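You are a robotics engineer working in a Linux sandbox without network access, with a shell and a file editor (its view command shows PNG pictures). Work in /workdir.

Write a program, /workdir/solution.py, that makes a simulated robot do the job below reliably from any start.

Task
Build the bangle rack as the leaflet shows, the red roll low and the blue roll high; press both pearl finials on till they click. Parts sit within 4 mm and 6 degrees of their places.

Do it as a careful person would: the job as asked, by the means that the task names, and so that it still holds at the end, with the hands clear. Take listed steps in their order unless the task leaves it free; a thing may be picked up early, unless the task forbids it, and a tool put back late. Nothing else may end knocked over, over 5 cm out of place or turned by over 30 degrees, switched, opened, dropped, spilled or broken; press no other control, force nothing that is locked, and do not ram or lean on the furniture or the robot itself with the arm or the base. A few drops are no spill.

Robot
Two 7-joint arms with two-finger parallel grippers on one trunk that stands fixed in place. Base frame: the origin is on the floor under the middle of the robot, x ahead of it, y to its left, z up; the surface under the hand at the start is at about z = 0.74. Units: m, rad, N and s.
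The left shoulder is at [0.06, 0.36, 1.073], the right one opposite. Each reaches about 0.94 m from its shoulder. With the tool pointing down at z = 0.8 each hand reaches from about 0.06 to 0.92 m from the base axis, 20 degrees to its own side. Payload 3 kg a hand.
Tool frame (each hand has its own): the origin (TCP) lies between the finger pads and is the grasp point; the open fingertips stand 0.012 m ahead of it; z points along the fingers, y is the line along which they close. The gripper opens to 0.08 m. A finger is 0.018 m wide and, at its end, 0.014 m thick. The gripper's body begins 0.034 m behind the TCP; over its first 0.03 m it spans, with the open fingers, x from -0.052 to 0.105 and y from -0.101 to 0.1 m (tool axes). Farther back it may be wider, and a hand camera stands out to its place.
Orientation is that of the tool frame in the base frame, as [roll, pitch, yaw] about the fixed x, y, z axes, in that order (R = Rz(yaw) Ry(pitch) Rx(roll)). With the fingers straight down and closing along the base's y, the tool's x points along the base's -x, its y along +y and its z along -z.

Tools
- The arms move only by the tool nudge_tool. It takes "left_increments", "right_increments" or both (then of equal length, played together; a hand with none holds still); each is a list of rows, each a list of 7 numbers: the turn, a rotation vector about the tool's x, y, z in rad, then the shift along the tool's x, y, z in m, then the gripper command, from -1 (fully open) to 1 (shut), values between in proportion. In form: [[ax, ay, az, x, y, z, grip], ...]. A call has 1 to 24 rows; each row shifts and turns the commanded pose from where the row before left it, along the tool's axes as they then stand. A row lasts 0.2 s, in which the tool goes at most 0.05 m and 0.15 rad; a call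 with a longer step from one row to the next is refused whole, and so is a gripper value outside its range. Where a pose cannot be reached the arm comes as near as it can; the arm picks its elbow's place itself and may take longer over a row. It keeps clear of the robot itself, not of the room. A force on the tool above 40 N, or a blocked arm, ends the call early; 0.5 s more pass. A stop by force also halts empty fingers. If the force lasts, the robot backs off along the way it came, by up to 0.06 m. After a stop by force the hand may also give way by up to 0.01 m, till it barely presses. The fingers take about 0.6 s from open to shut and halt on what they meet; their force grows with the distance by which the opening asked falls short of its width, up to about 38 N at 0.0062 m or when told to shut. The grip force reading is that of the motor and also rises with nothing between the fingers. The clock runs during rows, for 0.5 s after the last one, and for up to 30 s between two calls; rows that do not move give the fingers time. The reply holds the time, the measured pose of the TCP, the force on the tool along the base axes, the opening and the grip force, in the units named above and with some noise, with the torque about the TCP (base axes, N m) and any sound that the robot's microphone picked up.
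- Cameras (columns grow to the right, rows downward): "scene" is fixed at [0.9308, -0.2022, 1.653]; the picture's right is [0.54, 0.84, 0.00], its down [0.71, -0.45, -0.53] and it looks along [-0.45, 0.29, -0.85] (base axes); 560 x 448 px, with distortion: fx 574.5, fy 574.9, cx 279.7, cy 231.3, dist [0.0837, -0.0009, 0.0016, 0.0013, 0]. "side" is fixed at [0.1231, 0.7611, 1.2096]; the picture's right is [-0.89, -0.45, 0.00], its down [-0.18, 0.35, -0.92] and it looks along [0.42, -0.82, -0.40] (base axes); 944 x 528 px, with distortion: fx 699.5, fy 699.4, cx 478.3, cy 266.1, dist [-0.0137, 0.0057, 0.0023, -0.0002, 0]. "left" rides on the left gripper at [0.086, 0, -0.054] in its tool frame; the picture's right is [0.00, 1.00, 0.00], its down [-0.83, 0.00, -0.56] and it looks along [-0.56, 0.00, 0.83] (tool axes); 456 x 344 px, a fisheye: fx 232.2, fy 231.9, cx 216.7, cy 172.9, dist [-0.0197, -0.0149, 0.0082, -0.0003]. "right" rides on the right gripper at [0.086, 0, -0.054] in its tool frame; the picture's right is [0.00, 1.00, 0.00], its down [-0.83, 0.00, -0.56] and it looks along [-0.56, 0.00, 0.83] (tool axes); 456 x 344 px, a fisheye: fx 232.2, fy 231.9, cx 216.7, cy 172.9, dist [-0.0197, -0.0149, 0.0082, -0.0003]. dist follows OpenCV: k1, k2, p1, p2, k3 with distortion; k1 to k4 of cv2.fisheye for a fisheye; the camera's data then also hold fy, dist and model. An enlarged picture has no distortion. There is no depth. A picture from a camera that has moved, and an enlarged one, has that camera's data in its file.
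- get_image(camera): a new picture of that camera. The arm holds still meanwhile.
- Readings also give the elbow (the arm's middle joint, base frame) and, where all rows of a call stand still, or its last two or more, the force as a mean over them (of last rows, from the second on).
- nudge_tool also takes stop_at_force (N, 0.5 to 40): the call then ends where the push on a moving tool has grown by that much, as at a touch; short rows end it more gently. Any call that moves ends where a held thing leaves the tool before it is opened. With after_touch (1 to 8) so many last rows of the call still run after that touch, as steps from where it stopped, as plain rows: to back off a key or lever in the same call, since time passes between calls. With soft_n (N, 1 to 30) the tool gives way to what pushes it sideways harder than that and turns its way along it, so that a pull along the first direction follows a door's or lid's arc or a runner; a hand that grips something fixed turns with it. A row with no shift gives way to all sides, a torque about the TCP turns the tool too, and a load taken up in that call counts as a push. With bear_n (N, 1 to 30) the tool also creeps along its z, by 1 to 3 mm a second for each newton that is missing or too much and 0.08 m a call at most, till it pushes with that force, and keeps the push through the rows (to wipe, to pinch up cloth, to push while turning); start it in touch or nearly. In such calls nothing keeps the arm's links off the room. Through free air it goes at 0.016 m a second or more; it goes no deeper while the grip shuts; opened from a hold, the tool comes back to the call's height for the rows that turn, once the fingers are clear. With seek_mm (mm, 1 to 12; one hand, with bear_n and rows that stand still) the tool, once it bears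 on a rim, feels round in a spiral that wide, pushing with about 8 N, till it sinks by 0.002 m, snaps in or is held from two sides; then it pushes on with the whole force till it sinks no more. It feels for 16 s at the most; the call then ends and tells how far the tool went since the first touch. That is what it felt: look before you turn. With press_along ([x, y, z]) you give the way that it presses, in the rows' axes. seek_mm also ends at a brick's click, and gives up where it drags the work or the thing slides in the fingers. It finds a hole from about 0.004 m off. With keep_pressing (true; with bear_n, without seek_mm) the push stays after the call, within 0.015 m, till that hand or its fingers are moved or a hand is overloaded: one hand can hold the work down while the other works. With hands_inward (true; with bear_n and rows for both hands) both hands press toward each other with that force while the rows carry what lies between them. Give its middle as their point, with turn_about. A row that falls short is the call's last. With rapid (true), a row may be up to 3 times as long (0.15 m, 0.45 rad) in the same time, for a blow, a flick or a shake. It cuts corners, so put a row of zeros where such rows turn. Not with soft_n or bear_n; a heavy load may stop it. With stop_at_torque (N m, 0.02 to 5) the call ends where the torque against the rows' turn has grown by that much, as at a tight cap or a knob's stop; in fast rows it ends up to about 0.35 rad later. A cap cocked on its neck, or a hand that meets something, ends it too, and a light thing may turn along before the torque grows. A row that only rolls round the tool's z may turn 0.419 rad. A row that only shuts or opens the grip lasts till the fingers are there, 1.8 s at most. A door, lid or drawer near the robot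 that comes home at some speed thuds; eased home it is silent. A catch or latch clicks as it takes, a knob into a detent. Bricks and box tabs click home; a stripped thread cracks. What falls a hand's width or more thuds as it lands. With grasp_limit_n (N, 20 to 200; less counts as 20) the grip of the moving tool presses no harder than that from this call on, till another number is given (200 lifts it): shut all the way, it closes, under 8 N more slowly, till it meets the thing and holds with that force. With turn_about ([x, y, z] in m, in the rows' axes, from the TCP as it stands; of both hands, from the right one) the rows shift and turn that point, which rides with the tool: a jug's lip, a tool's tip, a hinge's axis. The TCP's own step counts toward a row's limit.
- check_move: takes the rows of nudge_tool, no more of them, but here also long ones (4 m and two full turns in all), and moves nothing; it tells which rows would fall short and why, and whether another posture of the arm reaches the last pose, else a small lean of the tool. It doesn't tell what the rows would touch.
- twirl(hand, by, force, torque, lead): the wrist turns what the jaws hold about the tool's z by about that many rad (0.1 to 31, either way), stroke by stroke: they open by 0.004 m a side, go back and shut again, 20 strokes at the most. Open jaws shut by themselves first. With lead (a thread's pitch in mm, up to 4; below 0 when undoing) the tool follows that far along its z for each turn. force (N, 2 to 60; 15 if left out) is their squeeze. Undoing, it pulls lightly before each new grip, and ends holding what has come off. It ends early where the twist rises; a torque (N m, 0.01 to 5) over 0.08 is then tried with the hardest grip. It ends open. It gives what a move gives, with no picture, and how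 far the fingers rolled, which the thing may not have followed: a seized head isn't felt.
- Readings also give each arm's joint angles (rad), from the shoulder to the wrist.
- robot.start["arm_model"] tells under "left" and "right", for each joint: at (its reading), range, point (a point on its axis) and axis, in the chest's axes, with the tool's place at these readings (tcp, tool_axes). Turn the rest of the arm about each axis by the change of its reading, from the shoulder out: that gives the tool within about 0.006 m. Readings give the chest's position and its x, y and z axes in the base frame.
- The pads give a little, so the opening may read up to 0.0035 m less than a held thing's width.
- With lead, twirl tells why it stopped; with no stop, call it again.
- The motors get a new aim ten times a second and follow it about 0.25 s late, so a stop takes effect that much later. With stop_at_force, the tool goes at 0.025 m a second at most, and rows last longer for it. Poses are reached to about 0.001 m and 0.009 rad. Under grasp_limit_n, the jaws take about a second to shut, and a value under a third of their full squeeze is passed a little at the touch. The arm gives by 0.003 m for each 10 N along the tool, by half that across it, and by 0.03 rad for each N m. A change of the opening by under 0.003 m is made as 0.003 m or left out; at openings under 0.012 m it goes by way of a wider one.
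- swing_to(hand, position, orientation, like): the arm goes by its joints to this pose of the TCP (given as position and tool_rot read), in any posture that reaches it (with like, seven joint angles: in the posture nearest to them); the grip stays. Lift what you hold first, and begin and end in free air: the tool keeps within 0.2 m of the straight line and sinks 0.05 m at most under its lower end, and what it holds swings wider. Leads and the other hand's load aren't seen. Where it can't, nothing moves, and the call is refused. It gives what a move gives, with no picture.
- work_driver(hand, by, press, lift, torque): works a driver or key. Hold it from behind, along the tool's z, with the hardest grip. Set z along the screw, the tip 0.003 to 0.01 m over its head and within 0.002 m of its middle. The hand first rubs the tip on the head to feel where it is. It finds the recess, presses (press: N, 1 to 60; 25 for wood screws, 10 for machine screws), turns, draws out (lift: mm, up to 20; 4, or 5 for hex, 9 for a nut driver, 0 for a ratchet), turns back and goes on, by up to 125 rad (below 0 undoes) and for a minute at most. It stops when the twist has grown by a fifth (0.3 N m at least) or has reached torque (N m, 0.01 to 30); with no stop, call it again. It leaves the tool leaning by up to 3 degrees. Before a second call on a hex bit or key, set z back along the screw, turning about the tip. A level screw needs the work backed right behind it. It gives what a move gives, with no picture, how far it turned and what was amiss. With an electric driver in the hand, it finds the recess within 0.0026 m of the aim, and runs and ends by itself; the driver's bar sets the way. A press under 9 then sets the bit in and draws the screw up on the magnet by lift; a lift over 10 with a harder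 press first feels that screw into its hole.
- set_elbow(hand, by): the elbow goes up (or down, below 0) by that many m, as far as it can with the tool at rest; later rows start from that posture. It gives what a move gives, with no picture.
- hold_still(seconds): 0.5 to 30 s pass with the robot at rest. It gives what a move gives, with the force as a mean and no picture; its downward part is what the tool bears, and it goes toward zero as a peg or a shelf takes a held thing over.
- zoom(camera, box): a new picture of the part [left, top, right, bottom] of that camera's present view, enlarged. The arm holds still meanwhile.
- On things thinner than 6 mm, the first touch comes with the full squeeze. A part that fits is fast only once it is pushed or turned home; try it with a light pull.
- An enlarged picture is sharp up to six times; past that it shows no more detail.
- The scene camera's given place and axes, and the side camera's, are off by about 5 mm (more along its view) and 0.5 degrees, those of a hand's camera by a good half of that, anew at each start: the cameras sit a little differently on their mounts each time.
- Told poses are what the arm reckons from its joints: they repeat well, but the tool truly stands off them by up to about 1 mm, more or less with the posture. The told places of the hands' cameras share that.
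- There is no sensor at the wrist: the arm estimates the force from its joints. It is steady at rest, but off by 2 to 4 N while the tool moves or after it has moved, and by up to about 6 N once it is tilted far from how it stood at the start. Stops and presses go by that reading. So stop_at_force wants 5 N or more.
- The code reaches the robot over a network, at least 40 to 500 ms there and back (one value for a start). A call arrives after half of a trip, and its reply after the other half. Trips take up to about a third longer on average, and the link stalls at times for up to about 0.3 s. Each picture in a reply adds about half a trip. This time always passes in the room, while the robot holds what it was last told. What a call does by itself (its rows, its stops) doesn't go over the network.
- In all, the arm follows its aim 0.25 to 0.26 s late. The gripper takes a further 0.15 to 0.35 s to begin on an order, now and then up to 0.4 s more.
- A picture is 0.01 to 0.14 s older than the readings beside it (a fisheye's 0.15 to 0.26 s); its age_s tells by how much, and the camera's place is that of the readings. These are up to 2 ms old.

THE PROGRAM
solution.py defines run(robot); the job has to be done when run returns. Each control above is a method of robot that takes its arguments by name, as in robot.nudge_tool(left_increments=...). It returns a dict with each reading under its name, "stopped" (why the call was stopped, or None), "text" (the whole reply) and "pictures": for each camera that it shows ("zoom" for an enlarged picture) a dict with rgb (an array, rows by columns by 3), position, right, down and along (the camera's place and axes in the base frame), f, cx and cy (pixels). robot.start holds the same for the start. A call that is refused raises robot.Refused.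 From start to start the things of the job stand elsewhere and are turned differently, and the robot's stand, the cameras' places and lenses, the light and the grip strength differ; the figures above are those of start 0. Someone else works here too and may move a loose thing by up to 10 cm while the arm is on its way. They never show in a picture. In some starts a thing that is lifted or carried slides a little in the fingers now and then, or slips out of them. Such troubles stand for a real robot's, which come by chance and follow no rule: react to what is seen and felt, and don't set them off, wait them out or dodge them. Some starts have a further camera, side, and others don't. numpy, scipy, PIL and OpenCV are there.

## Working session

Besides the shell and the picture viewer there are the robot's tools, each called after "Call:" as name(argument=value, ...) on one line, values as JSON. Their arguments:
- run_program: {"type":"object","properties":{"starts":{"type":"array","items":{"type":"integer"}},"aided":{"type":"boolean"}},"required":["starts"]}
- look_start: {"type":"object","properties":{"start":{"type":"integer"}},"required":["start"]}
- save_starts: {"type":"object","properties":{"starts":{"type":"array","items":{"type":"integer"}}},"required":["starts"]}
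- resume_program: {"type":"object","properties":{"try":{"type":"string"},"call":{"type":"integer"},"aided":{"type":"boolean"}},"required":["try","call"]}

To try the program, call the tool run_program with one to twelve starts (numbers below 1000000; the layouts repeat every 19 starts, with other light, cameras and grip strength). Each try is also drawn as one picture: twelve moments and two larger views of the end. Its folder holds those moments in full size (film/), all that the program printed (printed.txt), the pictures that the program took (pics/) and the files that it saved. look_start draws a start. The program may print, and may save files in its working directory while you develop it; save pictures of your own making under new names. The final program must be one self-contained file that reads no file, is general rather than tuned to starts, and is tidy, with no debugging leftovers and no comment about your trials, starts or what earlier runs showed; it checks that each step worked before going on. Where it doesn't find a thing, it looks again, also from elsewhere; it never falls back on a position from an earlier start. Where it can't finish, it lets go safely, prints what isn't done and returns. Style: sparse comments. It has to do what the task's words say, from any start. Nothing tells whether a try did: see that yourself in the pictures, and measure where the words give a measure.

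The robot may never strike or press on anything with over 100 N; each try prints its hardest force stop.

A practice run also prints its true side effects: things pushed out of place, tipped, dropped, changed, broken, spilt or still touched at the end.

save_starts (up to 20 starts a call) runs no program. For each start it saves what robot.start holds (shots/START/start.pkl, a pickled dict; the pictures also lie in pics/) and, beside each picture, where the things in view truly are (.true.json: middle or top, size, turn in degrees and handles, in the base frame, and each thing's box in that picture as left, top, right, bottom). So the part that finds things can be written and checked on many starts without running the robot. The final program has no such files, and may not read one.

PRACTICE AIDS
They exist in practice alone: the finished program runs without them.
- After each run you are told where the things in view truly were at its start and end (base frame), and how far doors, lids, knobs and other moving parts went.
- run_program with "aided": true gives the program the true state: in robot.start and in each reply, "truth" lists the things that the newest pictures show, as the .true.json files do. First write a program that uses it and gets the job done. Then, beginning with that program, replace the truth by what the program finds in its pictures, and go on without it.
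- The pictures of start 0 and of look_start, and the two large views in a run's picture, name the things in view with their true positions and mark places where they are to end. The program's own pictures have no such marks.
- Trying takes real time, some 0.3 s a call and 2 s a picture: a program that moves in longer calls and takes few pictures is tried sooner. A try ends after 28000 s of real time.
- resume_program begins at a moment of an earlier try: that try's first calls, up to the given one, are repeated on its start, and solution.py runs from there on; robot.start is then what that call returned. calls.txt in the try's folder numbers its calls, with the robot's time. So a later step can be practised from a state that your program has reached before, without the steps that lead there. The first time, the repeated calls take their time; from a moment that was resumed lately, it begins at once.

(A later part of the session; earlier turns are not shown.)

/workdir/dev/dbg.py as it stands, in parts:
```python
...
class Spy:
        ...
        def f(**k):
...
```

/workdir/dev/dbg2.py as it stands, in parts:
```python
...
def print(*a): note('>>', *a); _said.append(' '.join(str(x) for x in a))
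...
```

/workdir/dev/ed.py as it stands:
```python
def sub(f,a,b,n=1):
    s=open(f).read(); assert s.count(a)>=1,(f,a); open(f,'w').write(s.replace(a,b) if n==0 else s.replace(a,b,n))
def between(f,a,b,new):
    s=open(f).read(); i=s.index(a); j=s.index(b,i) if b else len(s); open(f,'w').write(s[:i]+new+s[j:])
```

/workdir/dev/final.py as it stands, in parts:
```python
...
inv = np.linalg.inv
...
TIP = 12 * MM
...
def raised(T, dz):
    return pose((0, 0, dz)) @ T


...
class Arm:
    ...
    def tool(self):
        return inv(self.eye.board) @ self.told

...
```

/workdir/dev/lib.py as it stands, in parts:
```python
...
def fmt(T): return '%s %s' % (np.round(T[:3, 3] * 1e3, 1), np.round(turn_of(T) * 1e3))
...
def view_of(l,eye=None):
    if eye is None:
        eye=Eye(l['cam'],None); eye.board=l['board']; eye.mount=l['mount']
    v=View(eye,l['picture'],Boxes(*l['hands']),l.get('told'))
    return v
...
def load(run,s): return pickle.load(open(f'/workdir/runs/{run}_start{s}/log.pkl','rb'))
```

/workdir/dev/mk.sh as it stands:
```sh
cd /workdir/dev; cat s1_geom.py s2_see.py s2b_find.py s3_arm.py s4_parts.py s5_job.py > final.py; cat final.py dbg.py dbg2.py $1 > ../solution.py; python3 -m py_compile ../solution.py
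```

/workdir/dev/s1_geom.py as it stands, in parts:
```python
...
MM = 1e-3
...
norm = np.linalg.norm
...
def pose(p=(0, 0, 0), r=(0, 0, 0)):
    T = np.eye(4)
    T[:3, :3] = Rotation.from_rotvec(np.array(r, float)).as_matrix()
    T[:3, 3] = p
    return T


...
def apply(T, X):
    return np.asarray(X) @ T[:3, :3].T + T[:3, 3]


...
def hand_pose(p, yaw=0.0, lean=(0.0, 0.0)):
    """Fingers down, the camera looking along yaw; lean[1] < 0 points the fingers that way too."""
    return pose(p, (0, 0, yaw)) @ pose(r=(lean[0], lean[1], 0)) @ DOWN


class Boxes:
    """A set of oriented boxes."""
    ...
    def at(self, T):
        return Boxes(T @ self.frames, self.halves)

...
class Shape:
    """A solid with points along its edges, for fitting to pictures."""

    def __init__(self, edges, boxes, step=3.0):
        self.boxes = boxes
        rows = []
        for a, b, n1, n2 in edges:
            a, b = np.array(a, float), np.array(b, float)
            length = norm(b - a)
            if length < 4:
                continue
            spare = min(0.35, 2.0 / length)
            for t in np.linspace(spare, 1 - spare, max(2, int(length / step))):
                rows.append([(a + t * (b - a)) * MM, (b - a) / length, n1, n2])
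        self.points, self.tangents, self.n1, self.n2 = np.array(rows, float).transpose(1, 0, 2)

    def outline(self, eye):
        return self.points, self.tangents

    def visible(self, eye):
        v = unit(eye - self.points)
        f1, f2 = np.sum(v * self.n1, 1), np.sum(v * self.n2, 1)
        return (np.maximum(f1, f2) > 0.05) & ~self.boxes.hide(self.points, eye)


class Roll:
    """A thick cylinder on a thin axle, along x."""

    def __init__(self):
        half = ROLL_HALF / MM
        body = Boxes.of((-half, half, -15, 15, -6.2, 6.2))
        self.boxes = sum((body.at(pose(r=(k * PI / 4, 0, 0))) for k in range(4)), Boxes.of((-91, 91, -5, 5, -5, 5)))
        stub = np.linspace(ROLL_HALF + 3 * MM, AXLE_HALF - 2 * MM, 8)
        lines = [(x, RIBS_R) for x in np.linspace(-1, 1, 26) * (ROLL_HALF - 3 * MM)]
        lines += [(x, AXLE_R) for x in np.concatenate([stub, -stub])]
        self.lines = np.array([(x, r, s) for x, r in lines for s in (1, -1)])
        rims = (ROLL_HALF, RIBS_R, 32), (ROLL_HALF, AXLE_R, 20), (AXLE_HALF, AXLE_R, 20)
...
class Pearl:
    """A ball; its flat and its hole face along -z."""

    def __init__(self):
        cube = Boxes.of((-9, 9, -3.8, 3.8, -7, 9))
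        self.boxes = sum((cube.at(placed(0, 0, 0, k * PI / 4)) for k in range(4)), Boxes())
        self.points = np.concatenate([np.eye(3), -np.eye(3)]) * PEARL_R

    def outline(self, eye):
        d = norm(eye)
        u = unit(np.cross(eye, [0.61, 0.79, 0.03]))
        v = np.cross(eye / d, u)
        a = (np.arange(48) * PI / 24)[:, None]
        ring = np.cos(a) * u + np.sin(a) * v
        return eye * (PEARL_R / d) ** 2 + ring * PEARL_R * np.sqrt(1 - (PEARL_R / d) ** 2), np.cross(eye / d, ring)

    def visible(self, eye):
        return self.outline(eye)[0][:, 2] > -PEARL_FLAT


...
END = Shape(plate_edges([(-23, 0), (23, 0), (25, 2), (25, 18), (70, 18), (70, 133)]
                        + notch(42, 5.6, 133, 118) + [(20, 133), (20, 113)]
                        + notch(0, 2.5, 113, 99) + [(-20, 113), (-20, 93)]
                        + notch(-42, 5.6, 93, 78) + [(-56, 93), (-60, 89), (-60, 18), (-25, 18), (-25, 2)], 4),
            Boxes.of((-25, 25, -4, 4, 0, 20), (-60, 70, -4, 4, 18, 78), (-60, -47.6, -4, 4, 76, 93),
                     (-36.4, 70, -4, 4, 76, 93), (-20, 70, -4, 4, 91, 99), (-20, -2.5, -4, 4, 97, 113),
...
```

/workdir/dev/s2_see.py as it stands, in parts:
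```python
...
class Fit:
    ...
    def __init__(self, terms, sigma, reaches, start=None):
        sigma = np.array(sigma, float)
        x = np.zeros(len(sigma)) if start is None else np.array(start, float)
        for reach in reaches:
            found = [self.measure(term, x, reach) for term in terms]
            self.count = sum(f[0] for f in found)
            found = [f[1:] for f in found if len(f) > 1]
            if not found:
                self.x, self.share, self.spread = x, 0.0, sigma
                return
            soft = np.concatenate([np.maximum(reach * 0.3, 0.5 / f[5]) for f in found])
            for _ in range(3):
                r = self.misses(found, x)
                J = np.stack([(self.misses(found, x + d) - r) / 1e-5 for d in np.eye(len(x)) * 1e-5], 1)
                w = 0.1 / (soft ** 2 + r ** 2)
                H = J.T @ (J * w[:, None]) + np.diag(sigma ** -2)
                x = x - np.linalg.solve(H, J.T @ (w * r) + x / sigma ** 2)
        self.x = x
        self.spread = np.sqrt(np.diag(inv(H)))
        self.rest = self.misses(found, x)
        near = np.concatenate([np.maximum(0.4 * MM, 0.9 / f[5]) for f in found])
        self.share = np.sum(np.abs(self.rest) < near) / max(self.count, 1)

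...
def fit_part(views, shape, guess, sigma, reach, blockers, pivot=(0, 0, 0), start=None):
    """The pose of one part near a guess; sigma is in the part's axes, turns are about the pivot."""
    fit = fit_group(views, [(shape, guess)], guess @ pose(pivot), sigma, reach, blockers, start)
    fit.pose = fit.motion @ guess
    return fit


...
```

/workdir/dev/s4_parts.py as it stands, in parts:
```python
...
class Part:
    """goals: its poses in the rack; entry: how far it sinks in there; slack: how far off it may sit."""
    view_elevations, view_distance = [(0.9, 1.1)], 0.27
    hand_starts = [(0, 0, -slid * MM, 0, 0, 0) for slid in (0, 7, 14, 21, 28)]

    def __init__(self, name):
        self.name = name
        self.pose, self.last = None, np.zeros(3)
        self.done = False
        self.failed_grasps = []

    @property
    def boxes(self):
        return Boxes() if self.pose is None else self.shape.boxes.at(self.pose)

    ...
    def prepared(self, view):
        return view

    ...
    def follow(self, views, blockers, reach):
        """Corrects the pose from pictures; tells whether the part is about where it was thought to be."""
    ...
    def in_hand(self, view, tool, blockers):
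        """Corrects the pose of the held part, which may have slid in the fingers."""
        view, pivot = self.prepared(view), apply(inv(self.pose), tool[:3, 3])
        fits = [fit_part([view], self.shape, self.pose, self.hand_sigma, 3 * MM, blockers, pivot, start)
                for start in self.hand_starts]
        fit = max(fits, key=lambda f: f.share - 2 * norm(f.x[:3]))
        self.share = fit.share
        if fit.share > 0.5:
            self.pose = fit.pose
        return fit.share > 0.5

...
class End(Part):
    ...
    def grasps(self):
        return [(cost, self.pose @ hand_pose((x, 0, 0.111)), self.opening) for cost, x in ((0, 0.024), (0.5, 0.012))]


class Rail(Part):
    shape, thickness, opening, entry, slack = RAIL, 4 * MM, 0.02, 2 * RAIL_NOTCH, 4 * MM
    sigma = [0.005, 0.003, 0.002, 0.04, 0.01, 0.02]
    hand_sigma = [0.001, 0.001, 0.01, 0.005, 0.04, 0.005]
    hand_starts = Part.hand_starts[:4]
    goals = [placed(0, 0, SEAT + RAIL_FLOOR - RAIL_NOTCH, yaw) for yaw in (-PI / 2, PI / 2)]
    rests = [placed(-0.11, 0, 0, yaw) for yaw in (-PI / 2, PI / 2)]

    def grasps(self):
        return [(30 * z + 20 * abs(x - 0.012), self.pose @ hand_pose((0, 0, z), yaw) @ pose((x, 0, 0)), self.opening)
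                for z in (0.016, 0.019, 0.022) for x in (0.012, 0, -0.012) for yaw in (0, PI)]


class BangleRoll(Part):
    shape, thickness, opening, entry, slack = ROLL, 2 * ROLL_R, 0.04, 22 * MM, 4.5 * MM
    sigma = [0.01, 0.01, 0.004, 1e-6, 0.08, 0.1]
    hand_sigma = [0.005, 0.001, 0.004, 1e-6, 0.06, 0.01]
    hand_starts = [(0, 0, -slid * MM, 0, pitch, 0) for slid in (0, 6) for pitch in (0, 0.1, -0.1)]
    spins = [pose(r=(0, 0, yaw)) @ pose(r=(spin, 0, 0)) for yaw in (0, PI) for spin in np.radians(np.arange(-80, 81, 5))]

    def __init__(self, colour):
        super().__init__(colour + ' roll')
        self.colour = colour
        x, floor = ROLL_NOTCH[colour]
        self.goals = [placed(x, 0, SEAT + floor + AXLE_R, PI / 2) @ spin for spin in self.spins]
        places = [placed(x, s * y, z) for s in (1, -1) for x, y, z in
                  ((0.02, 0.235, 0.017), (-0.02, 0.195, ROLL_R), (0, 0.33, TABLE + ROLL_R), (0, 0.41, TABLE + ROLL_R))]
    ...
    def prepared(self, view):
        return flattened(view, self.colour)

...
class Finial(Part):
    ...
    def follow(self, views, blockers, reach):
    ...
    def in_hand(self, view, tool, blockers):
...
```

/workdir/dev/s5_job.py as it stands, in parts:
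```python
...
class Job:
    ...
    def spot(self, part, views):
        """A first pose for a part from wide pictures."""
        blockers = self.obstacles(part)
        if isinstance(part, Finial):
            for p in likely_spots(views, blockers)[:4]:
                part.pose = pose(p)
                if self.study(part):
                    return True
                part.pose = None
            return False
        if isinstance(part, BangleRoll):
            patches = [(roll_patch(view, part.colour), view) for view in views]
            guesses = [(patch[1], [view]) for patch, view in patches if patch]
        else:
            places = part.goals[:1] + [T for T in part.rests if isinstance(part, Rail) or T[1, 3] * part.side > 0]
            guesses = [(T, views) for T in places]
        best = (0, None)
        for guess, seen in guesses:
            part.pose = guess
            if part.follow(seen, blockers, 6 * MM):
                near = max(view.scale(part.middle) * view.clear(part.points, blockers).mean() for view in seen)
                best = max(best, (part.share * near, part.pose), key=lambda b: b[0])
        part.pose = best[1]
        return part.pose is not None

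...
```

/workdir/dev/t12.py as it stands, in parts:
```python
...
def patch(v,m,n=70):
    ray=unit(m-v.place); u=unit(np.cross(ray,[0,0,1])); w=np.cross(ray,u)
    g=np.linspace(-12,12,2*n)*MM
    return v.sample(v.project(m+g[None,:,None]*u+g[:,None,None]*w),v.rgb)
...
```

```bash
cd /workdir/runs; grep -n -E ">>|stopped|ELBOW" 015_start2/notes.txt | cut -c1-400; echo; grep -n -B12 -A6 "trouble" 015_start12/notes.txt | cut -c1-220 | head -90
```

```text
28:>> done: left end
38:>> done: right end
48:>> done: tie rail
53:   #241 nudge_tool ['stopped in row 17 (left hand): the held thing left the tool; the commanded pose is now the measured one']
54:>> trouble: the left hand was stopped: stopped in row 17 (left hand): the held thing left the tool; the commanded pose is now the measured one
67:>> done: red roll
77:>> done: blue roll
88:>> done: finial
117:>> done: finial
118:>> the rack is built

7-#63 t92 spot True tie rail L16 sh 0.89 est [-111.2   -0.9   13.4] err [-1.2 -0.9 -0.6] yaw -90.0 tilt 0
8-#63 t92 spot True red roll L16 sh 0.90 est [ 38.1 192.4  12.7] err [-0.9 -2.6 -2.3] yaw -175.0 tilt 29
9-#63 t92 spot True blue roll L16 sh 0.88 est [  46.5 -188.1   13.1] err [-0.5  0.9 -1.9] yaw 169.0 tilt 71
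10-      hole n2 tilt 68 dark 0.000 h 8.0 miss 0.4
11-#72 t108 study_finial True finial L18 sh 1.00 est [103.4  36.3   8. ] err [ 0.4 -0.7  0. ] yaw 31.0 tilt 0 hole 0.0
12-#72 t108 spot True finial L18 sh 1.00 est [103.4  36.3   8. ] err [ 0.4 -0.7  0. ] yaw 31.0 tilt 0
13-      hole n2 tilt 120 dark 2.008 h 9.5 miss 0.4
14-#82 t124 study_finial True finial L20 sh 0.79 est [-195.5 -163.3   -2.5] err [-1.5  0.7  1.5] yaw 98.0 tilt 120 hole 120.0
15-#82 t124 spot True finial L20 sh 0.79 est [-195.5 -163.3   -2.5] err [-1.5  0.7  1.5] yaw 98.0 tilt 120
16-      hole n2 tilt 68 dark 0.000 h 7.9 miss 0.2
17-#92 t141 study_finial True finial L22 sh 1.00 est [102.9  36.1   7.9] err [-0.1 -0.9 -0.1] yaw 31.0 tilt 0 hole 0.0
18-#92 take finial left c0.77 hand [102.9  36.1  13.3  -0.5   0.    0. ] w0.034 to [ 50. 390.] t0
19:>> trouble: the finial is no longer where it lay
20-#100 t156 recover 
21-#100 t156 clear_ahead  cpu1.7
22-#109 t169 study True left end L25 sh 0.79 est [ 44.7 150.2  71.1] err [-0.3  0.2  1.1] yaw -90.0 tilt 0 off 85.2
23-#109 take left end left c0.11 hand [ 63.8 150.2 111.6   0.    0.    0. ] w0.030 to [ 0. 75.] t0
24-#121 t186 check_hold left end L27 sh 0.92 est [ 44.7 150.6 100.3] err [-0.3  0.6  0.3] yaw -90.0 tilt 0 tool [ 63.8 150.4 141.9] F [-0.3 -1.3 -0.7] w 0.0078 grip [ 23.6   0.3 112.3]
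25-#124 t190 check_hold left end L28 sh 0.94 est [  4.5  75.2 113.3] err [0.5 0.2 0.3] yaw -90.0 tilt 0 tool [ 23.6  75.1 154.8] F [-1.   0.2 -1.5] w 0.0078 grip [ 23.6   0.2 112.2]
--
58-#261 t396 check_hold red roll L57 sh 1.00 est [-41.7  -0.3  87.1] err [ 0.3 -0.3 -0.9] yaw 90.0 tilt 40 tool [-43.7 -46.3  96.3] F [-1.   1.3  1.1] w 0.0272 grip [45.9  0.5  9.7]
59-#274 t414 study True red roll L59 sh 0.85 est [-42.    0.4  87.8] err [0.  0.4 0.8] yaw 90.0 tilt 34 off 0.9
60->> done: red roll
61-#274 t414 clear_ahead  cpu1.7
62-#283 t428 study True blue roll L61 sh 0.71 est [  46.2 -189.    15.6] err [-0.8  0.   0.6] yaw 169.0 tilt 71 off 297.9
63-#283 take blue roll right c1.74 hand [  93.3 -198.    14.6    3.     0.     0. ] w0.050 to [42.  0.] t0
64-#295 t444 check_hold blue roll L63 sh 0.82 est [  44.2 -189.9   44.7] err [-1.8 -0.9 -0.3] yaw 169.0 tilt 71 tool [  93.6 -199.2   44.3] F [ 0.4  0.  -1.3] w 0.0276 grip [-50.3   0.1  -0.8]
65-#298 t450 check_hold blue roll L64 sh 0.85 est [ 43.    1.  169.7] err [0.  1.  0.7] yaw 90.0 tilt 71 tool [ 43.1 -50.1 168.9] F [-0.3  1.   0.7] w 0.0276 grip [-51.1   0.2  -2. ]
66-#299 t450 seen_goal L65 sh 0.78 shift [ 0.1 -0.3 -0. ]
67-#302 t457 touch True tool [ 42.5 -51.  126.3] F [-0.6 -0.3  0.8]
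68-#304 t458 check_hold blue roll L66 sh 1.00 est [ 42.3  -0.2 127.3] err [0.3 0.8 0.3] yaw 90.0 tilt 72 tool [ 42.5 -50.9 126.7] F [-1.2 -0.3  0.6] w 0.0274 grip [-50.6   0.2  -2.5]
69-#314 t473 study False blue roll L68 sh 0.52 est [ 42.   -2.6 126.9] err [-1.  -0.6 -0.1] yaw 90.0 tilt 78 off 3.1
70:>> trouble: the blue roll does not sit in its place
71-#314 t473 recover 
72-#320 t482 study False blue roll L70 sh 0.55 est [ 43.3  -1.9 127. ] err [ 0.3  0.1 -0. ] yaw 90.0 tilt 78 off 3.1
73-#323 t488 spot False blue roll L71 sh 0.55 
74-#327 t495 spot False blue roll L72 sh 0.55 
75-#331 t502 spot False blue roll L73 sh 0.55 
76-#335 t507 spot False blue roll L74 sh 0.55 
77-#339 t514 spot False blue roll L75 sh 0.55 
78-#343 t520 spot False blue roll L76 sh 0.55 
79-#347 t526 spot False blue roll L77 sh 0.55 
80-#351 t531 spot False blue roll L78 sh 0.00 
81-#355 t536 spot False blue roll L79 sh 0.00 
82-#359 t542 spot False blue roll L80 sh 0.00 
83:>> trouble: the blue roll is not to be found
84-#359 t542 recover 
85-#363 t549 spot False blue roll L81 sh 0.00 
86-#367 t557 spot False blue roll L82 sh 0.00 
87-#371 t563 spot False blue roll L83 sh 0.00 
88-#375 t568 spot False blue roll L84 sh 0.00 
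89-#379 t574 spot False blue roll L85 sh 0.00 
90-#383 t580 spot False blue roll L86 sh 0.00 
91-#387 t585 spot False blue roll L87 sh 0.00 
92-#391 t589 spot False blue roll L88 sh 0.00 
93-#395 t594 spot False blue roll L89 sh 0.00 
94-#399 t600 spot False blue roll L90 sh 0.00 
95:>> trouble: the blue roll is not to be found
96-#399 t600 recover 
97-#403 t607 spot False blue roll L91 sh 0.00 
98-#407 t614 spot False blue roll L92 sh 0.00 
99-#411 t621 spot False blue roll L93 sh 0.00 
100-#415 t626 spot False blue roll L94 sh 0.00 
101-#419 t632 spot False blue roll L95 sh 0.00 
102-#423 t638 spot False blue roll L96 sh 0.00 
103-#427 t643 spot False blue roll L97 sh 0.00 
104-#431 t647 spot False blue roll L98 sh 0.00 
105-#435 t652 spot False blue roll L99 sh 0.00 
106-#439 t658 spot False blue roll L100 sh 0.00 
107:>> trouble: the blue roll is not to be found
108-#439 t658 recover 
109-#443 t665 spot False blue roll L101 sh 0.00 
110-#447 t672 spot False blue roll L102 sh 0.00 
111-#451 t679 spot False blue roll L103 sh 0.00 
112-#455 t685 spot False blue roll L104 sh 0.00 
113-#459 t692 spot False blue roll L105 sh 0.00 
114-#463 t697 spot False blue roll L106 sh 0.00 
115-#467 t703 spot False blue roll L107 sh 0.00 
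116-#471 t708 spot False blue roll L108 sh 0.00 
117-#475 t712 spot False blue roll L109 sh 0.00 
118-#479 t718 spot False blue roll L110 sh 0.00 
119:>> trouble: the blue roll is not to be found
120-#479 t718 recover 
121-#483 t726 spot False blue roll L111 sh 0.00 
122-#487 t733 spot False blue roll L112 sh 0.00 
123-#491 t739 spot False blue roll L113 sh 0.00 
124-#495 t745 spot False blue roll L114 sh 0.00 
125-#499 t750 spot False blue roll L115 sh 0.00 
126-#503 t756 spot False blue roll L116 sh 0.00 
127-#507 t761 spot False blue roll L117 sh 0.00 
```

View /workdir/runs/015_start1/film.png

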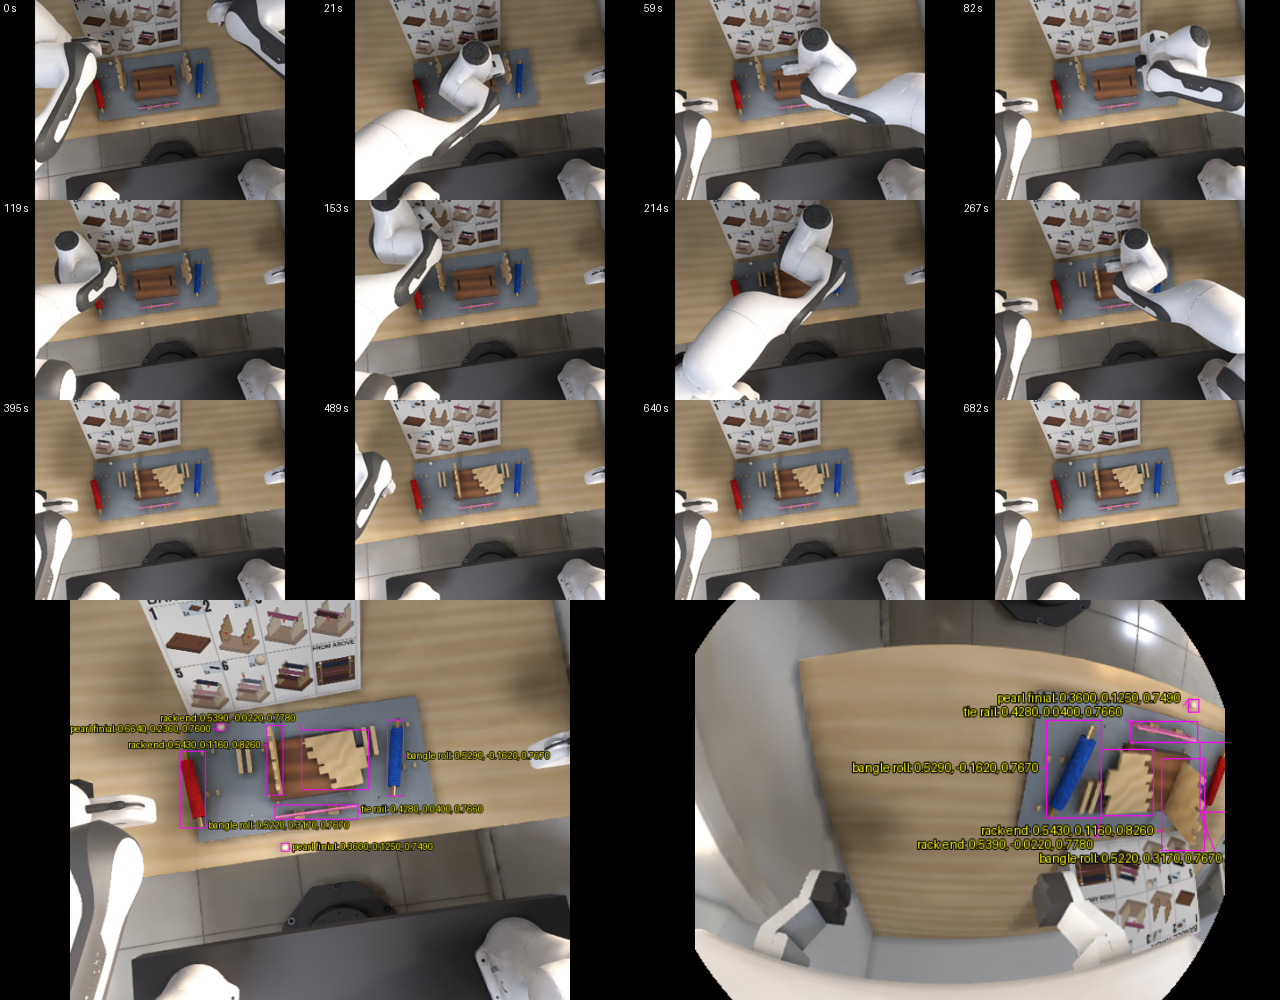

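```bash
cd /workdir/dev; cat t14.py; grep -n -B8 -A3 "slipped" ../runs/015_start1/notes.txt | cut -c1-220; python3 t14.py 015 12 60 61 67 68 70 71
```

```text
from lib import *
L=load(sys.argv[1],int(sys.argv[2]))
SH={'end':END,'rail':RAIL,'roll':ROLL,'finial':PEARL}
ims=[]
for i in [int(a) for a in sys.argv[3:]]:
    l=L[i]; v=view_of(l); nxt=L[min(i+1,len(L)-1)]
    items=[]
    for k,(n,T) in enumerate(l['parts']):
        if T is None: continue
        if l['held']==k and l['held'] is not None:
            g=nxt['grip']; T=l['arms'][l['cam']][0]@g
        items.append((SH[n.split()[-1]],T))
    im=draw(v,items); cv2.putText(im,str(i),(3,14),0,0.5,(255,255,0),1); ims.append(im)
sheet(ims,min(3,len(ims)),size=420)
41-   #177 nudge_tool ['the right tool went since the first touch: [-0.0002, 0.0019, -0.002]']
42-#177 t293 seek tool [ 24.3 -72.7 138.9]
43-#179 t294 check_hold right end L42 sh 0.38 est [  5.7 -72.   96.8] err [-1.3 19.  26.8] yaw -92.0 tilt 18 tool [ 24.2 -72.8 138.8] F [1.1 1.2 5. ] w 0.0078 grip [ 22.3   0.3 112.7]
44-#184 t299 check_hold right end L43 sh 0.27 est [  5.1 -71.9 108.9] err [-0.9 16.1 27.9] yaw -92.0 tilt 16 tool [ 23.6 -72.9 150.9] F [-1.8 -3.   0. ] w 0.0076 grip [ 22.3   0.3 112.7]
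45-#185 t299 seen_goal L44 sh 0.73 shift [-0.   1.1  0. ]
46-#188 t304 touch True tool [ 24.2 -73.7 139.2] F [-0.2 -1.   1.5]
47-   #189 nudge_tool ['the right tool went since the first touch: [0.003, 0.0004, -0.0006]', 'stopped in row 2 (right hand): the held thing left the tool; the commanded pose is now the measured one']
48-#189 t314 seek tool [ 26.9 -73.  138.3]
49:>> trouble: the right end slipped out of the fingers
50-#191 t317 recover 
51-#195 t322 spot False right end L45 sh 0.17 
52-#199 t330 spot False right end L46 sh 0.23 
```

View /workdir/dev/v.png

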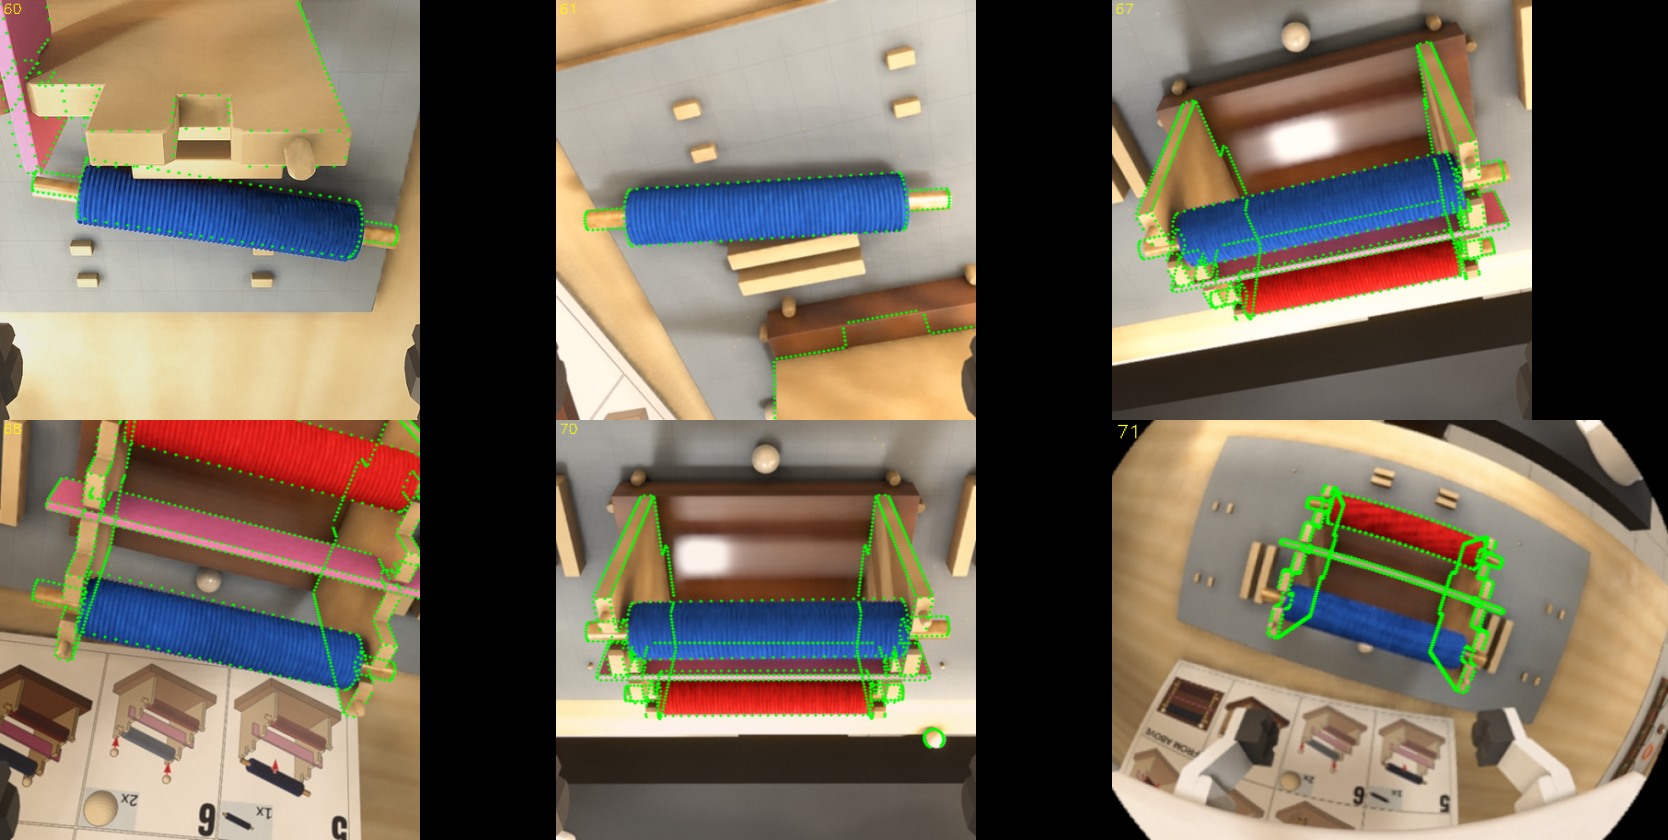

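```bash
cd /workdir/dev; sed -n 17,49p ../runs/015_start1/notes.txt | cut -c1-220; python3 t14.py 015 1 34 35 36 37 38 39 40 41 42
```

```text
#93 t154 study True left end L22 sh 0.89 est [ 45.2 149.7  71.1] err [ 0.2 -0.3  1.1] yaw -90.0 tilt 0 off 85.1
#93 take left end left c0.11 hand [ 64.1 149.8 111.6   0.   -0.   -0. ] w0.030 to [ 0. 75.] t0
#105 t173 check_hold left end L24 sh 0.96 est [ 45.  150.5 101.2] err [-0.   0.5  1.2] yaw -90.0 tilt 0 tool [ 64.4 150.5 142. ] F [-0.3  0.2 -0.7] w 0.0078 grip [ 24.3  -0.2 111.3]
#108 t177 check_hold left end L25 sh 1.00 est [  5.4  75.  112.4] err [ 0.4 -0.   0.4] yaw -90.0 tilt 0 tool [ 24.9  75.  152.9] F [-0.9 -0.2  0.2] w 0.0078 grip [ 24.1  -0.1 111.1]
#109 t177 seen_goal L26 sh 0.98 shift [ 0.4  0.4 -0.4]
#112 t184 touch True tool [ 25.4  75.  116.2] F [ 0.  -0.6  0.5]
#114 t185 check_hold left end L27 sh 0.99 est [ 5.6 75.  76.1] err [-0.4  0.   1.1] yaw -90.0 tilt 0 tool [ 25.4  75.  116.3] F [ 0.1 -0.6  0.2] w 0.0078 grip [ 24.1  -0.  110.9]
#127 t205 study True left end L29 sh 0.87 est [ 5.4 74.8 75.2] err [ 0.4 -0.2  1.2] yaw -90.0 tilt 0 off 1.0
>> done: left end
#127 t205 clear_ahead  cpu2.6
#138 t225 study True right end L31 sh 0.77 est [  35.3 -149.4   71. ] err [0.3 0.6 1. ] yaw 90.0 tilt 0 off 180.3
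#138 take right end right c0.68 hand [  16.2 -149.6  111.5    3.1   -0.     0. ] w0.030 to [  0. -75.] t0
#150 t243 check_hold right end L33 sh 0.95 est [  34.7 -150.5   99.9] err [-0.3 -0.5 -0.1] yaw 90.0 tilt 0 tool [  16.7 -150.4  142.1] F [-1.3  1.3  0.8] w 0.0076 grip [ 22.3   0.3 112.7]
#154 t252 check_hold right end L34 sh 0.30 est [  4.4 -76.1 112.6] err [-6.6 13.9 27.6] yaw -90.0 tilt 17 tool [ 22.9 -75.9 154.6] F [-1.1 -3.9  1.8] w 0.0081 grip [ 22.3   0.3 112.7]
#155 t252 seen_goal L35 sh 0.66 shift [0.3 0.1 0. ]
#158 t258 touch True tool [ 24.8 -74.7 140.8] F [-1.2 -2.7  3. ]
#160 t259 check_hold right end L36 sh 0.31 est [  5.4 -75.5  99.3] err [-5.6 15.5 27.3] yaw -90.0 tilt 17 tool [ 23.8 -75.3 141.4] F [-0.6 -2.2  1.9] w 0.0081 grip [ 22.3   0.3 112.7]
#163 t262 check_hold right end L37 sh 0.30 est [  5.1 -76.8 110.9] err [-5.9 13.2 27.9] yaw -90.0 tilt 16 tool [ 23.6 -76.  152.9] F [-3.8 -1.6 -0.3] w 0.0078 grip [ 22.3   0.3 112.7]
#164 t262 seen_goal L38 sh 0.69 shift [ 0.2  0.6 -0. ]
#167 t267 touch True tool [ 24.  -73.4 140.5] F [ 1.5 -1.6  3.8]
#169 t268 check_hold right end L39 sh 0.37 est [  5.8 -74.8  98.9] err [-4.2 15.2 26.9] yaw -90.0 tilt 17 tool [ 24.2 -74.8 141. ] F [ 1.6 -1.5  2.5] w 0.0081 grip [ 22.3   0.3 112.7]
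#172 t271 check_hold right end L40 sh 0.33 est [  5.3 -75.1 110.6] err [-4.7 13.9 27.6] yaw -90.0 tilt 16 tool [ 23.8 -75.1 152.6] F [-1.8 -2.1 -1. ] w 0.0078 grip [ 22.3   0.3 112.7]
#173 t271 seen_goal L41 sh 0.72 shift [ 0.2  0.3 -0. ]
#176 t276 touch True tool [ 25.2 -74.6 140.7] F [-0.2 -1.   4.1]
   #177 nudge_tool ['the right tool went since the first touch: [-0.0002, 0.0019, -0.002]']
#177 t293 seek tool [ 24.3 -72.7 138.9]
#179 t294 check_hold right end L42 sh 0.38 est [  5.7 -72.   96.8] err [-1.3 19.  26.8] yaw -92.0 tilt 18 tool [ 24.2 -72.8 138.8] F [1.1 1.2 5. ] w 0.0078 grip [ 22.3   0.3 112.7]
#184 t299 check_hold right end L43 sh 0.27 est [  5.1 -71.9 108.9] err [-0.9 16.1 27.9] yaw -92.0 tilt 16 tool [ 23.6 -72.9 150.9] F [-1.8 -3.   0. ] w 0.0076 grip [ 22.3   0.3 112.7]
#185 t299 seen_goal L44 sh 0.73 shift [-0.   1.1  0. ]
#188 t304 touch True tool [ 24.2 -73.7 139.2] F [-0.2 -1.   1.5]
   #189 nudge_tool ['the right tool went since the first touch: [0.003, 0.0004, -0.0006]', 'stopped in row 2 (right hand): the held thing left the tool; the commanded pose is now the measured one']
#189 t314 seek tool [ 26.9 -73.  138.3]
>> trouble: the right end slipped out of the fingers
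```

View /workdir/dev/v.png

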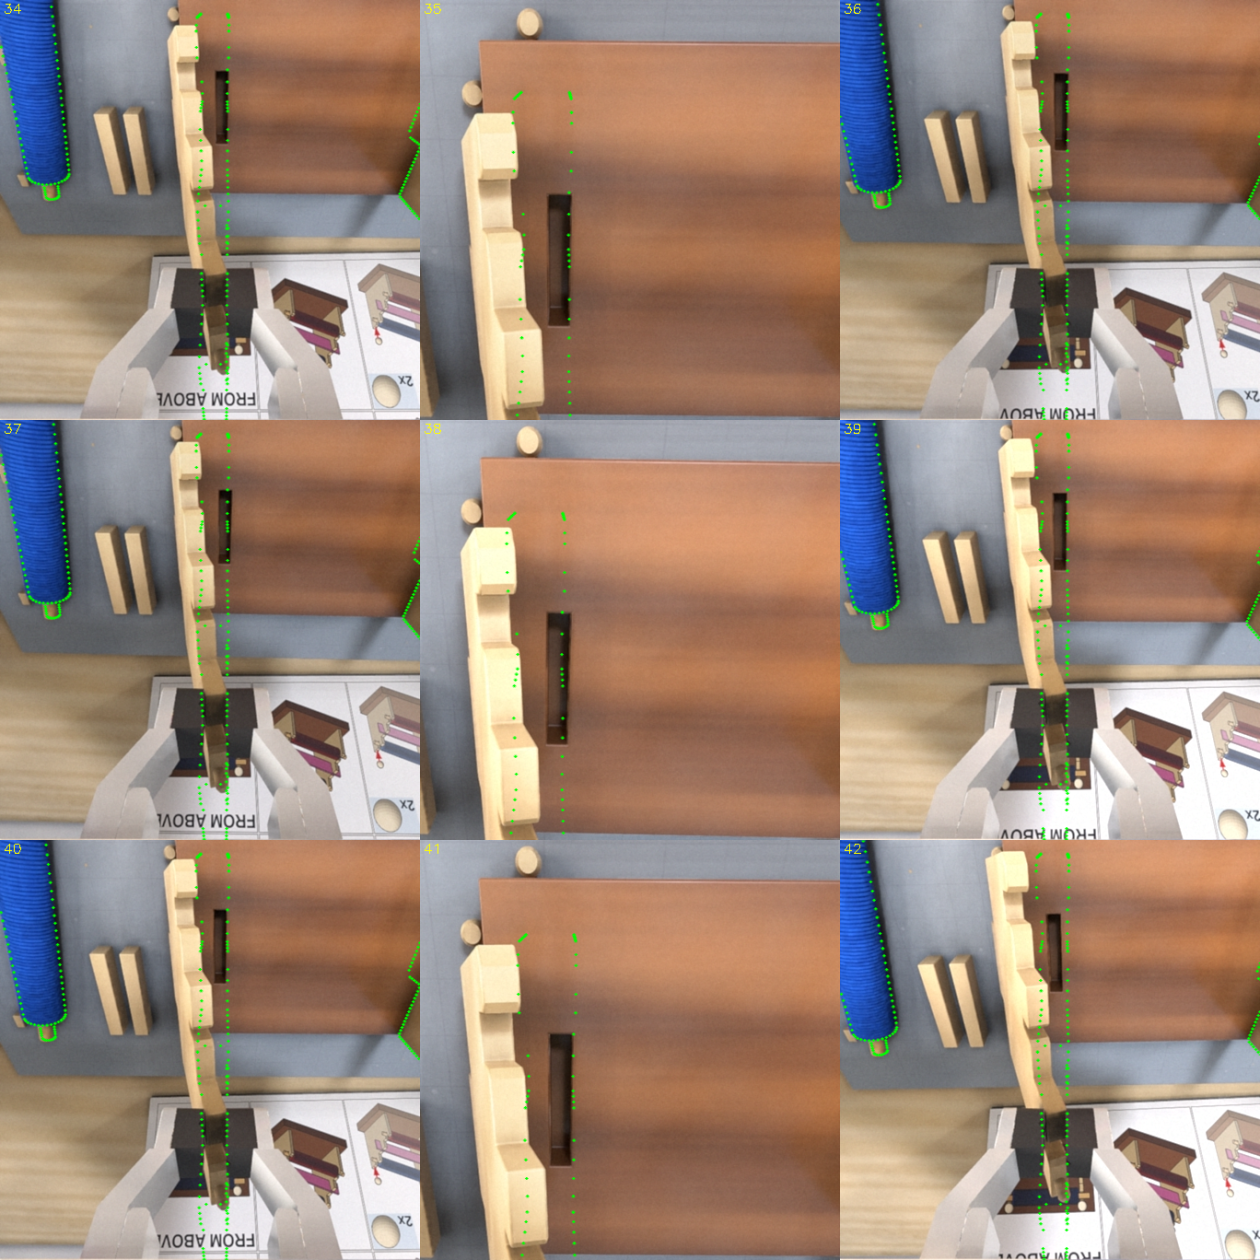

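```bash
cd /workdir/dev; cat > e1.py <<'EOF'
from ed import *
sub('s1_geom.py','''    """A solid with points along its edges, for fitting to pictures."""
''','''    """A solid with points along its edges, for fitting to pictures."""
    roughness = 0.4 * MM
''')
sub('s1_geom.py','''    """A thick cylinder on a thin axle, along x."""
''','''    """A thick cylinder on a thin axle, along x."""
    roughness = 0.9 * MM
''')
sub('s1_geom.py','''    """A ball; its flat and its hole face along -z."""
''','''    """A ball; its flat and its hole face along -z."""
    roughness = 0.4 * MM
''')
sub('s2_see.py',"np.maximum(0.4 * MM, 0.9 / f[5])","np.maximum(f[1].roughness, 0.9 / f[5])")
sub('s4_parts.py','''        fits = [fit_part([view], self.shape, self.pose, self.hand_sigma, 3 * MM, blockers, pivot, start)
                for start in self.hand_starts]
        fit = max(fits, key=lambda f: f.share - 2 * norm(f.x[:3]))
        self.share = fit.share
''','''        fits = [fit_part([view], self.shape, self.pose, self.hand_sigma, 3 * MM, blockers, pivot, (0, 0, -slid, 0, 0, 0))
                for slid in self.slides]
        if max(fit.share for fit in fits) < 0.75:
            sigma = np.maximum(self.hand_sigma, np.minimum(self.sigma, [0, 0, 0, 1, 0, 1]) * 5) * [2, 1, 2, 1, 3, 1]
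            fits += [fit_part([view], self.shape, self.pose, sigma, 4 * MM, blockers, pivot, (0, 0, -slid, roll, pitch, 0))
                     for slid in self.slides for roll, pitch in self.swings]
        fit = max(fits, key=lambda f: f.share - 2 * norm(f.x[:3]) - 0.2 * norm(f.x[3:]))
        self.share = fit.share
''')
sub('s4_parts.py',"    hand_starts = [(0, 0, -slid * MM, 0, 0, 0) for slid in (0, 7, 14, 21, 28)]\n","    slides = np.arange(0, 36, 7) * MM\n    swings = [(0, 0), (0.14, 0), (-0.14, 0), (0.28, 0), (-0.28, 0), (0, 0.15), (0, -0.15)]\n")
sub('s4_parts.py',"    hand_starts = Part.hand_starts[:4]\n","    slides = Part.slides[:4]\n")
sub('s4_parts.py',"    hand_starts = [(0, 0, -slid * MM, 0, pitch, 0) for slid in (0, 6) for pitch in (0, 0.1, -0.1)]\n","    slides, swings = Part.slides[:2], [(0, pitch) for pitch in (0.1, -0.1, 0.22, -0.22, 0.35, -0.35)]\n")
sub('s4_parts.py','''        return [(cost, self.pose @ hand_pose((x, 0, 0.111)), self.opening) for cost, x in ((0, 0.024), (0.5, 0.012))]
''','''        return [(cost, self.pose @ hand_pose((x, 0, z), 0, (0, lean)), self.opening)
                for cost, x, z, lean in ((0, 0.027, 0.1035, -0.2), (0.8, 0.024, 0.111, 0), (1.3, 0.012, 0.111, 0))]
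''')
EOF
python3 e1.py; cat > t17.py <<'EOF'
from lib import *
L=load('015',1)
for i in [33,34,36,37,39,40,42,43]:
    l=L[i]; v=view_of(l); tool=l['arms'][l['cam']][0]
    e=End('right end',-1); e.pose=tool@L[34]['grip']
    t=time.time(); ok=e.in_hand(v,tool,Boxes(*l['fixed']))
    c=apply(e.pose,(0.005,0,0.0705)); tr=[x for x in l['truth'] if x['name']=='rack end']; p=min([np.array(x['centre'])-l['P'] for x in tr],key=lambda p:norm(p-c))
    print(i,ok,round(e.share,2),np.round((c-p)*1e3,1),np.degrees(np.arccos(e.pose[2,2])).round(1),round(time.time()-t,1))
L=load('015',12)
for ii in [(60,61),(67,68),(69,70)]:
    l=L[ii[1]]; r=BangleRoll('blue'); r.pose=l['parts'][4][1]
    b=sum((END.boxes.at(l['parts'][k][1]) for k in (0,1)),Boxes(*l['fixed']))
    print(r.follow([view_of(L[i]) for i in ii],b,3*MM),r.share,fmt(r.pose))
EOF
python3 t17.py
```

```text
33 True 0.92 [-0.5 -0.5 -0. ] 0.9 0.1
34 True 0.54 [-5.6  5.8 18.5] 10.0 1.0
36 True 0.52 [-3.7  7.5 23.9] 10.9 1.0
37 True 0.55 [-9.7  4.4 23.8] 11.1 1.0
39 False 0.48 [-4.2 15.2 26.9] 0.2 1.0
40 True 0.61 [ 5.2  5.7 17.2] 12.3 0.9
42 True 0.54 [-7.1  6.4 27.7] 18.1 0.9
43 True 0.52 [-0.2  7.8 25.2] 10.0 1.0
True 0.9523809523809523 [  46.2 -189.    15.6] [  -0.   -0. 2952.]
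True 0.9621848739495799 [ 42.6  -2.2 127.7] [  -0.    2. 1573.]
True 0.9372384937238494 [ 42.8  -2.1 127.4] [  -1.    1. 1573.]
```

```bash
cd /workdir/dev; cat > e2.py <<'EOF'
from ed import *
between('s4_parts.py',"        view, pivot = self.prepared(view), apply(inv(self.pose), tool[:3, 3])","        self.share = fit.share\n        if fit.share > 0.5:\n            self.pose = fit.pose",'''        view, pinch = self.prepared(view), apply(tool, (0, 0, 0.6 * TIP))

        def fits_from(swings, sigma):
            for slid, swing in product(self.slides, swings):
                guess = raised(self.pose, -slid)
                fit = fit_part([view], self.shape, guess, sigma, 3 * MM, blockers, apply(inv(guess), pinch), (0, 0, 0, *swing))
                yield fit.share - 2 * norm(fit.pose[:3, 3] - self.pose[:3, 3]) - 0.2 * norm(fit.x[3:]), fit

        fits = list(fits_from([(0, 0, 0)], self.hand_sigma))
        if max(fit.share for _, fit in fits) < 0.75:
            fits += fits_from(self.swings, self.swing_sigma)
        fit = max(fits, key=lambda f: f[0])[1]
''')
sub('s4_parts.py',"    swings = [(0, 0), (0.14, 0), (-0.14, 0), (0.28, 0), (-0.28, 0), (0, 0.15), (0, -0.15)]\n","    swings = list(product((0, 0.14, -0.14, 0.28, -0.28), (0, 0.12, -0.12), (0,)))\n    swing_sigma = [0.006, 0.0015, 0.012, 0.15, 0.12, 0.04]\n")
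sub('s4_parts.py',"    slides, swings = Part.slides[:2], [(0, pitch) for pitch in (0.1, -0.1, 0.22, -0.22, 0.35, -0.35)]\n","    slides = Part.slides[:2]\n    swings = [(0, pitch, 0) for pitch in (0.1, -0.1, 0.22, -0.22, 0.35, -0.35)]\n    swing_sigma = [0.008, 0.001, 0.006, 1e-6, 0.2, 0.02]\n")
EOF
python3 e2.py; python3 t17.py; sed -i 's/^    print(i,ok/    ims.append(draw(v,[(END,e.pose)])); print(i,ok/; s/^L=load(.015.,1)$/L=load("015",1); ims=[]/' t17.py; echo "sheet(ims,4,size=420)" >> t17.py; python3 t17.py >/dev/null
```

```text
33 True 0.92 [-0.5 -0.5 -0.2] 0.8 0.1
34 True 0.71 [-3.   0.5 -1.1] 12.9 1.8
36 True 0.84 [ 0.3 -0.1 -1.2] 16.4 1.7
37 True 0.85 [ 0.3 -0.2 -4.3] 14.0 1.7
39 True 0.91 [ 0.7 -0.6 -1.1] 16.7 1.7
40 True 0.83 [-0.1 -0.4 -3.3] 13.9 1.8
42 True 0.92 [-0.1  0.2  0.3] 18.5 1.8
43 True 0.91 [ 0.6 -0.2 -0.1] 16.0 1.7
True 0.9523809523809523 [  46.2 -189.    15.6] [  -0.   -0. 2952.]
True 0.9621848739495799 [ 42.6  -2.2 127.7] [  -0.    2. 1573.]
True 0.9372384937238494 [ 42.8  -2.1 127.4] [  -1.    1. 1573.]
```

View /workdir/dev/v.png

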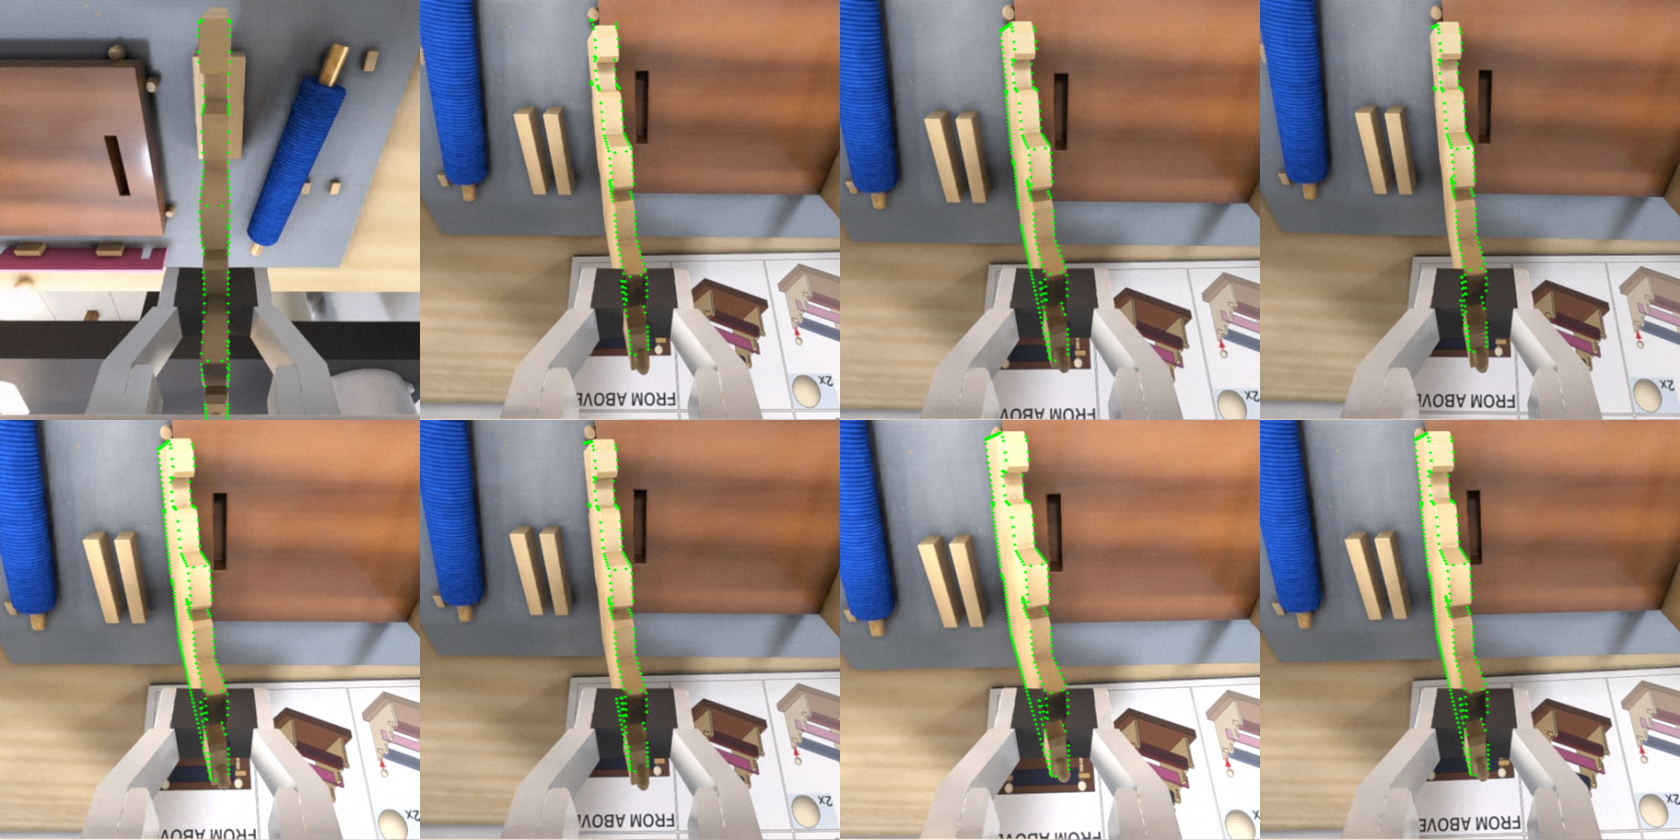

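```bash
cd /workdir/dev; cat > e3.py <<'EOF'
from ed import *
sub('s4_parts.py',"for _, fit in fits) < 0.75:","for _, fit in fits) < 0.85:")
sub('s5_job.py',"            guesses = [(patch[1], [view]) for patch, view in patches if patch]\n","            guesses = [(patch[1], [view]) for patch, view in patches if patch] + [(part.goals[16], views)]\n")
EOF
python3 e3.py; sh mk.sh
```

```text
(no output)
```

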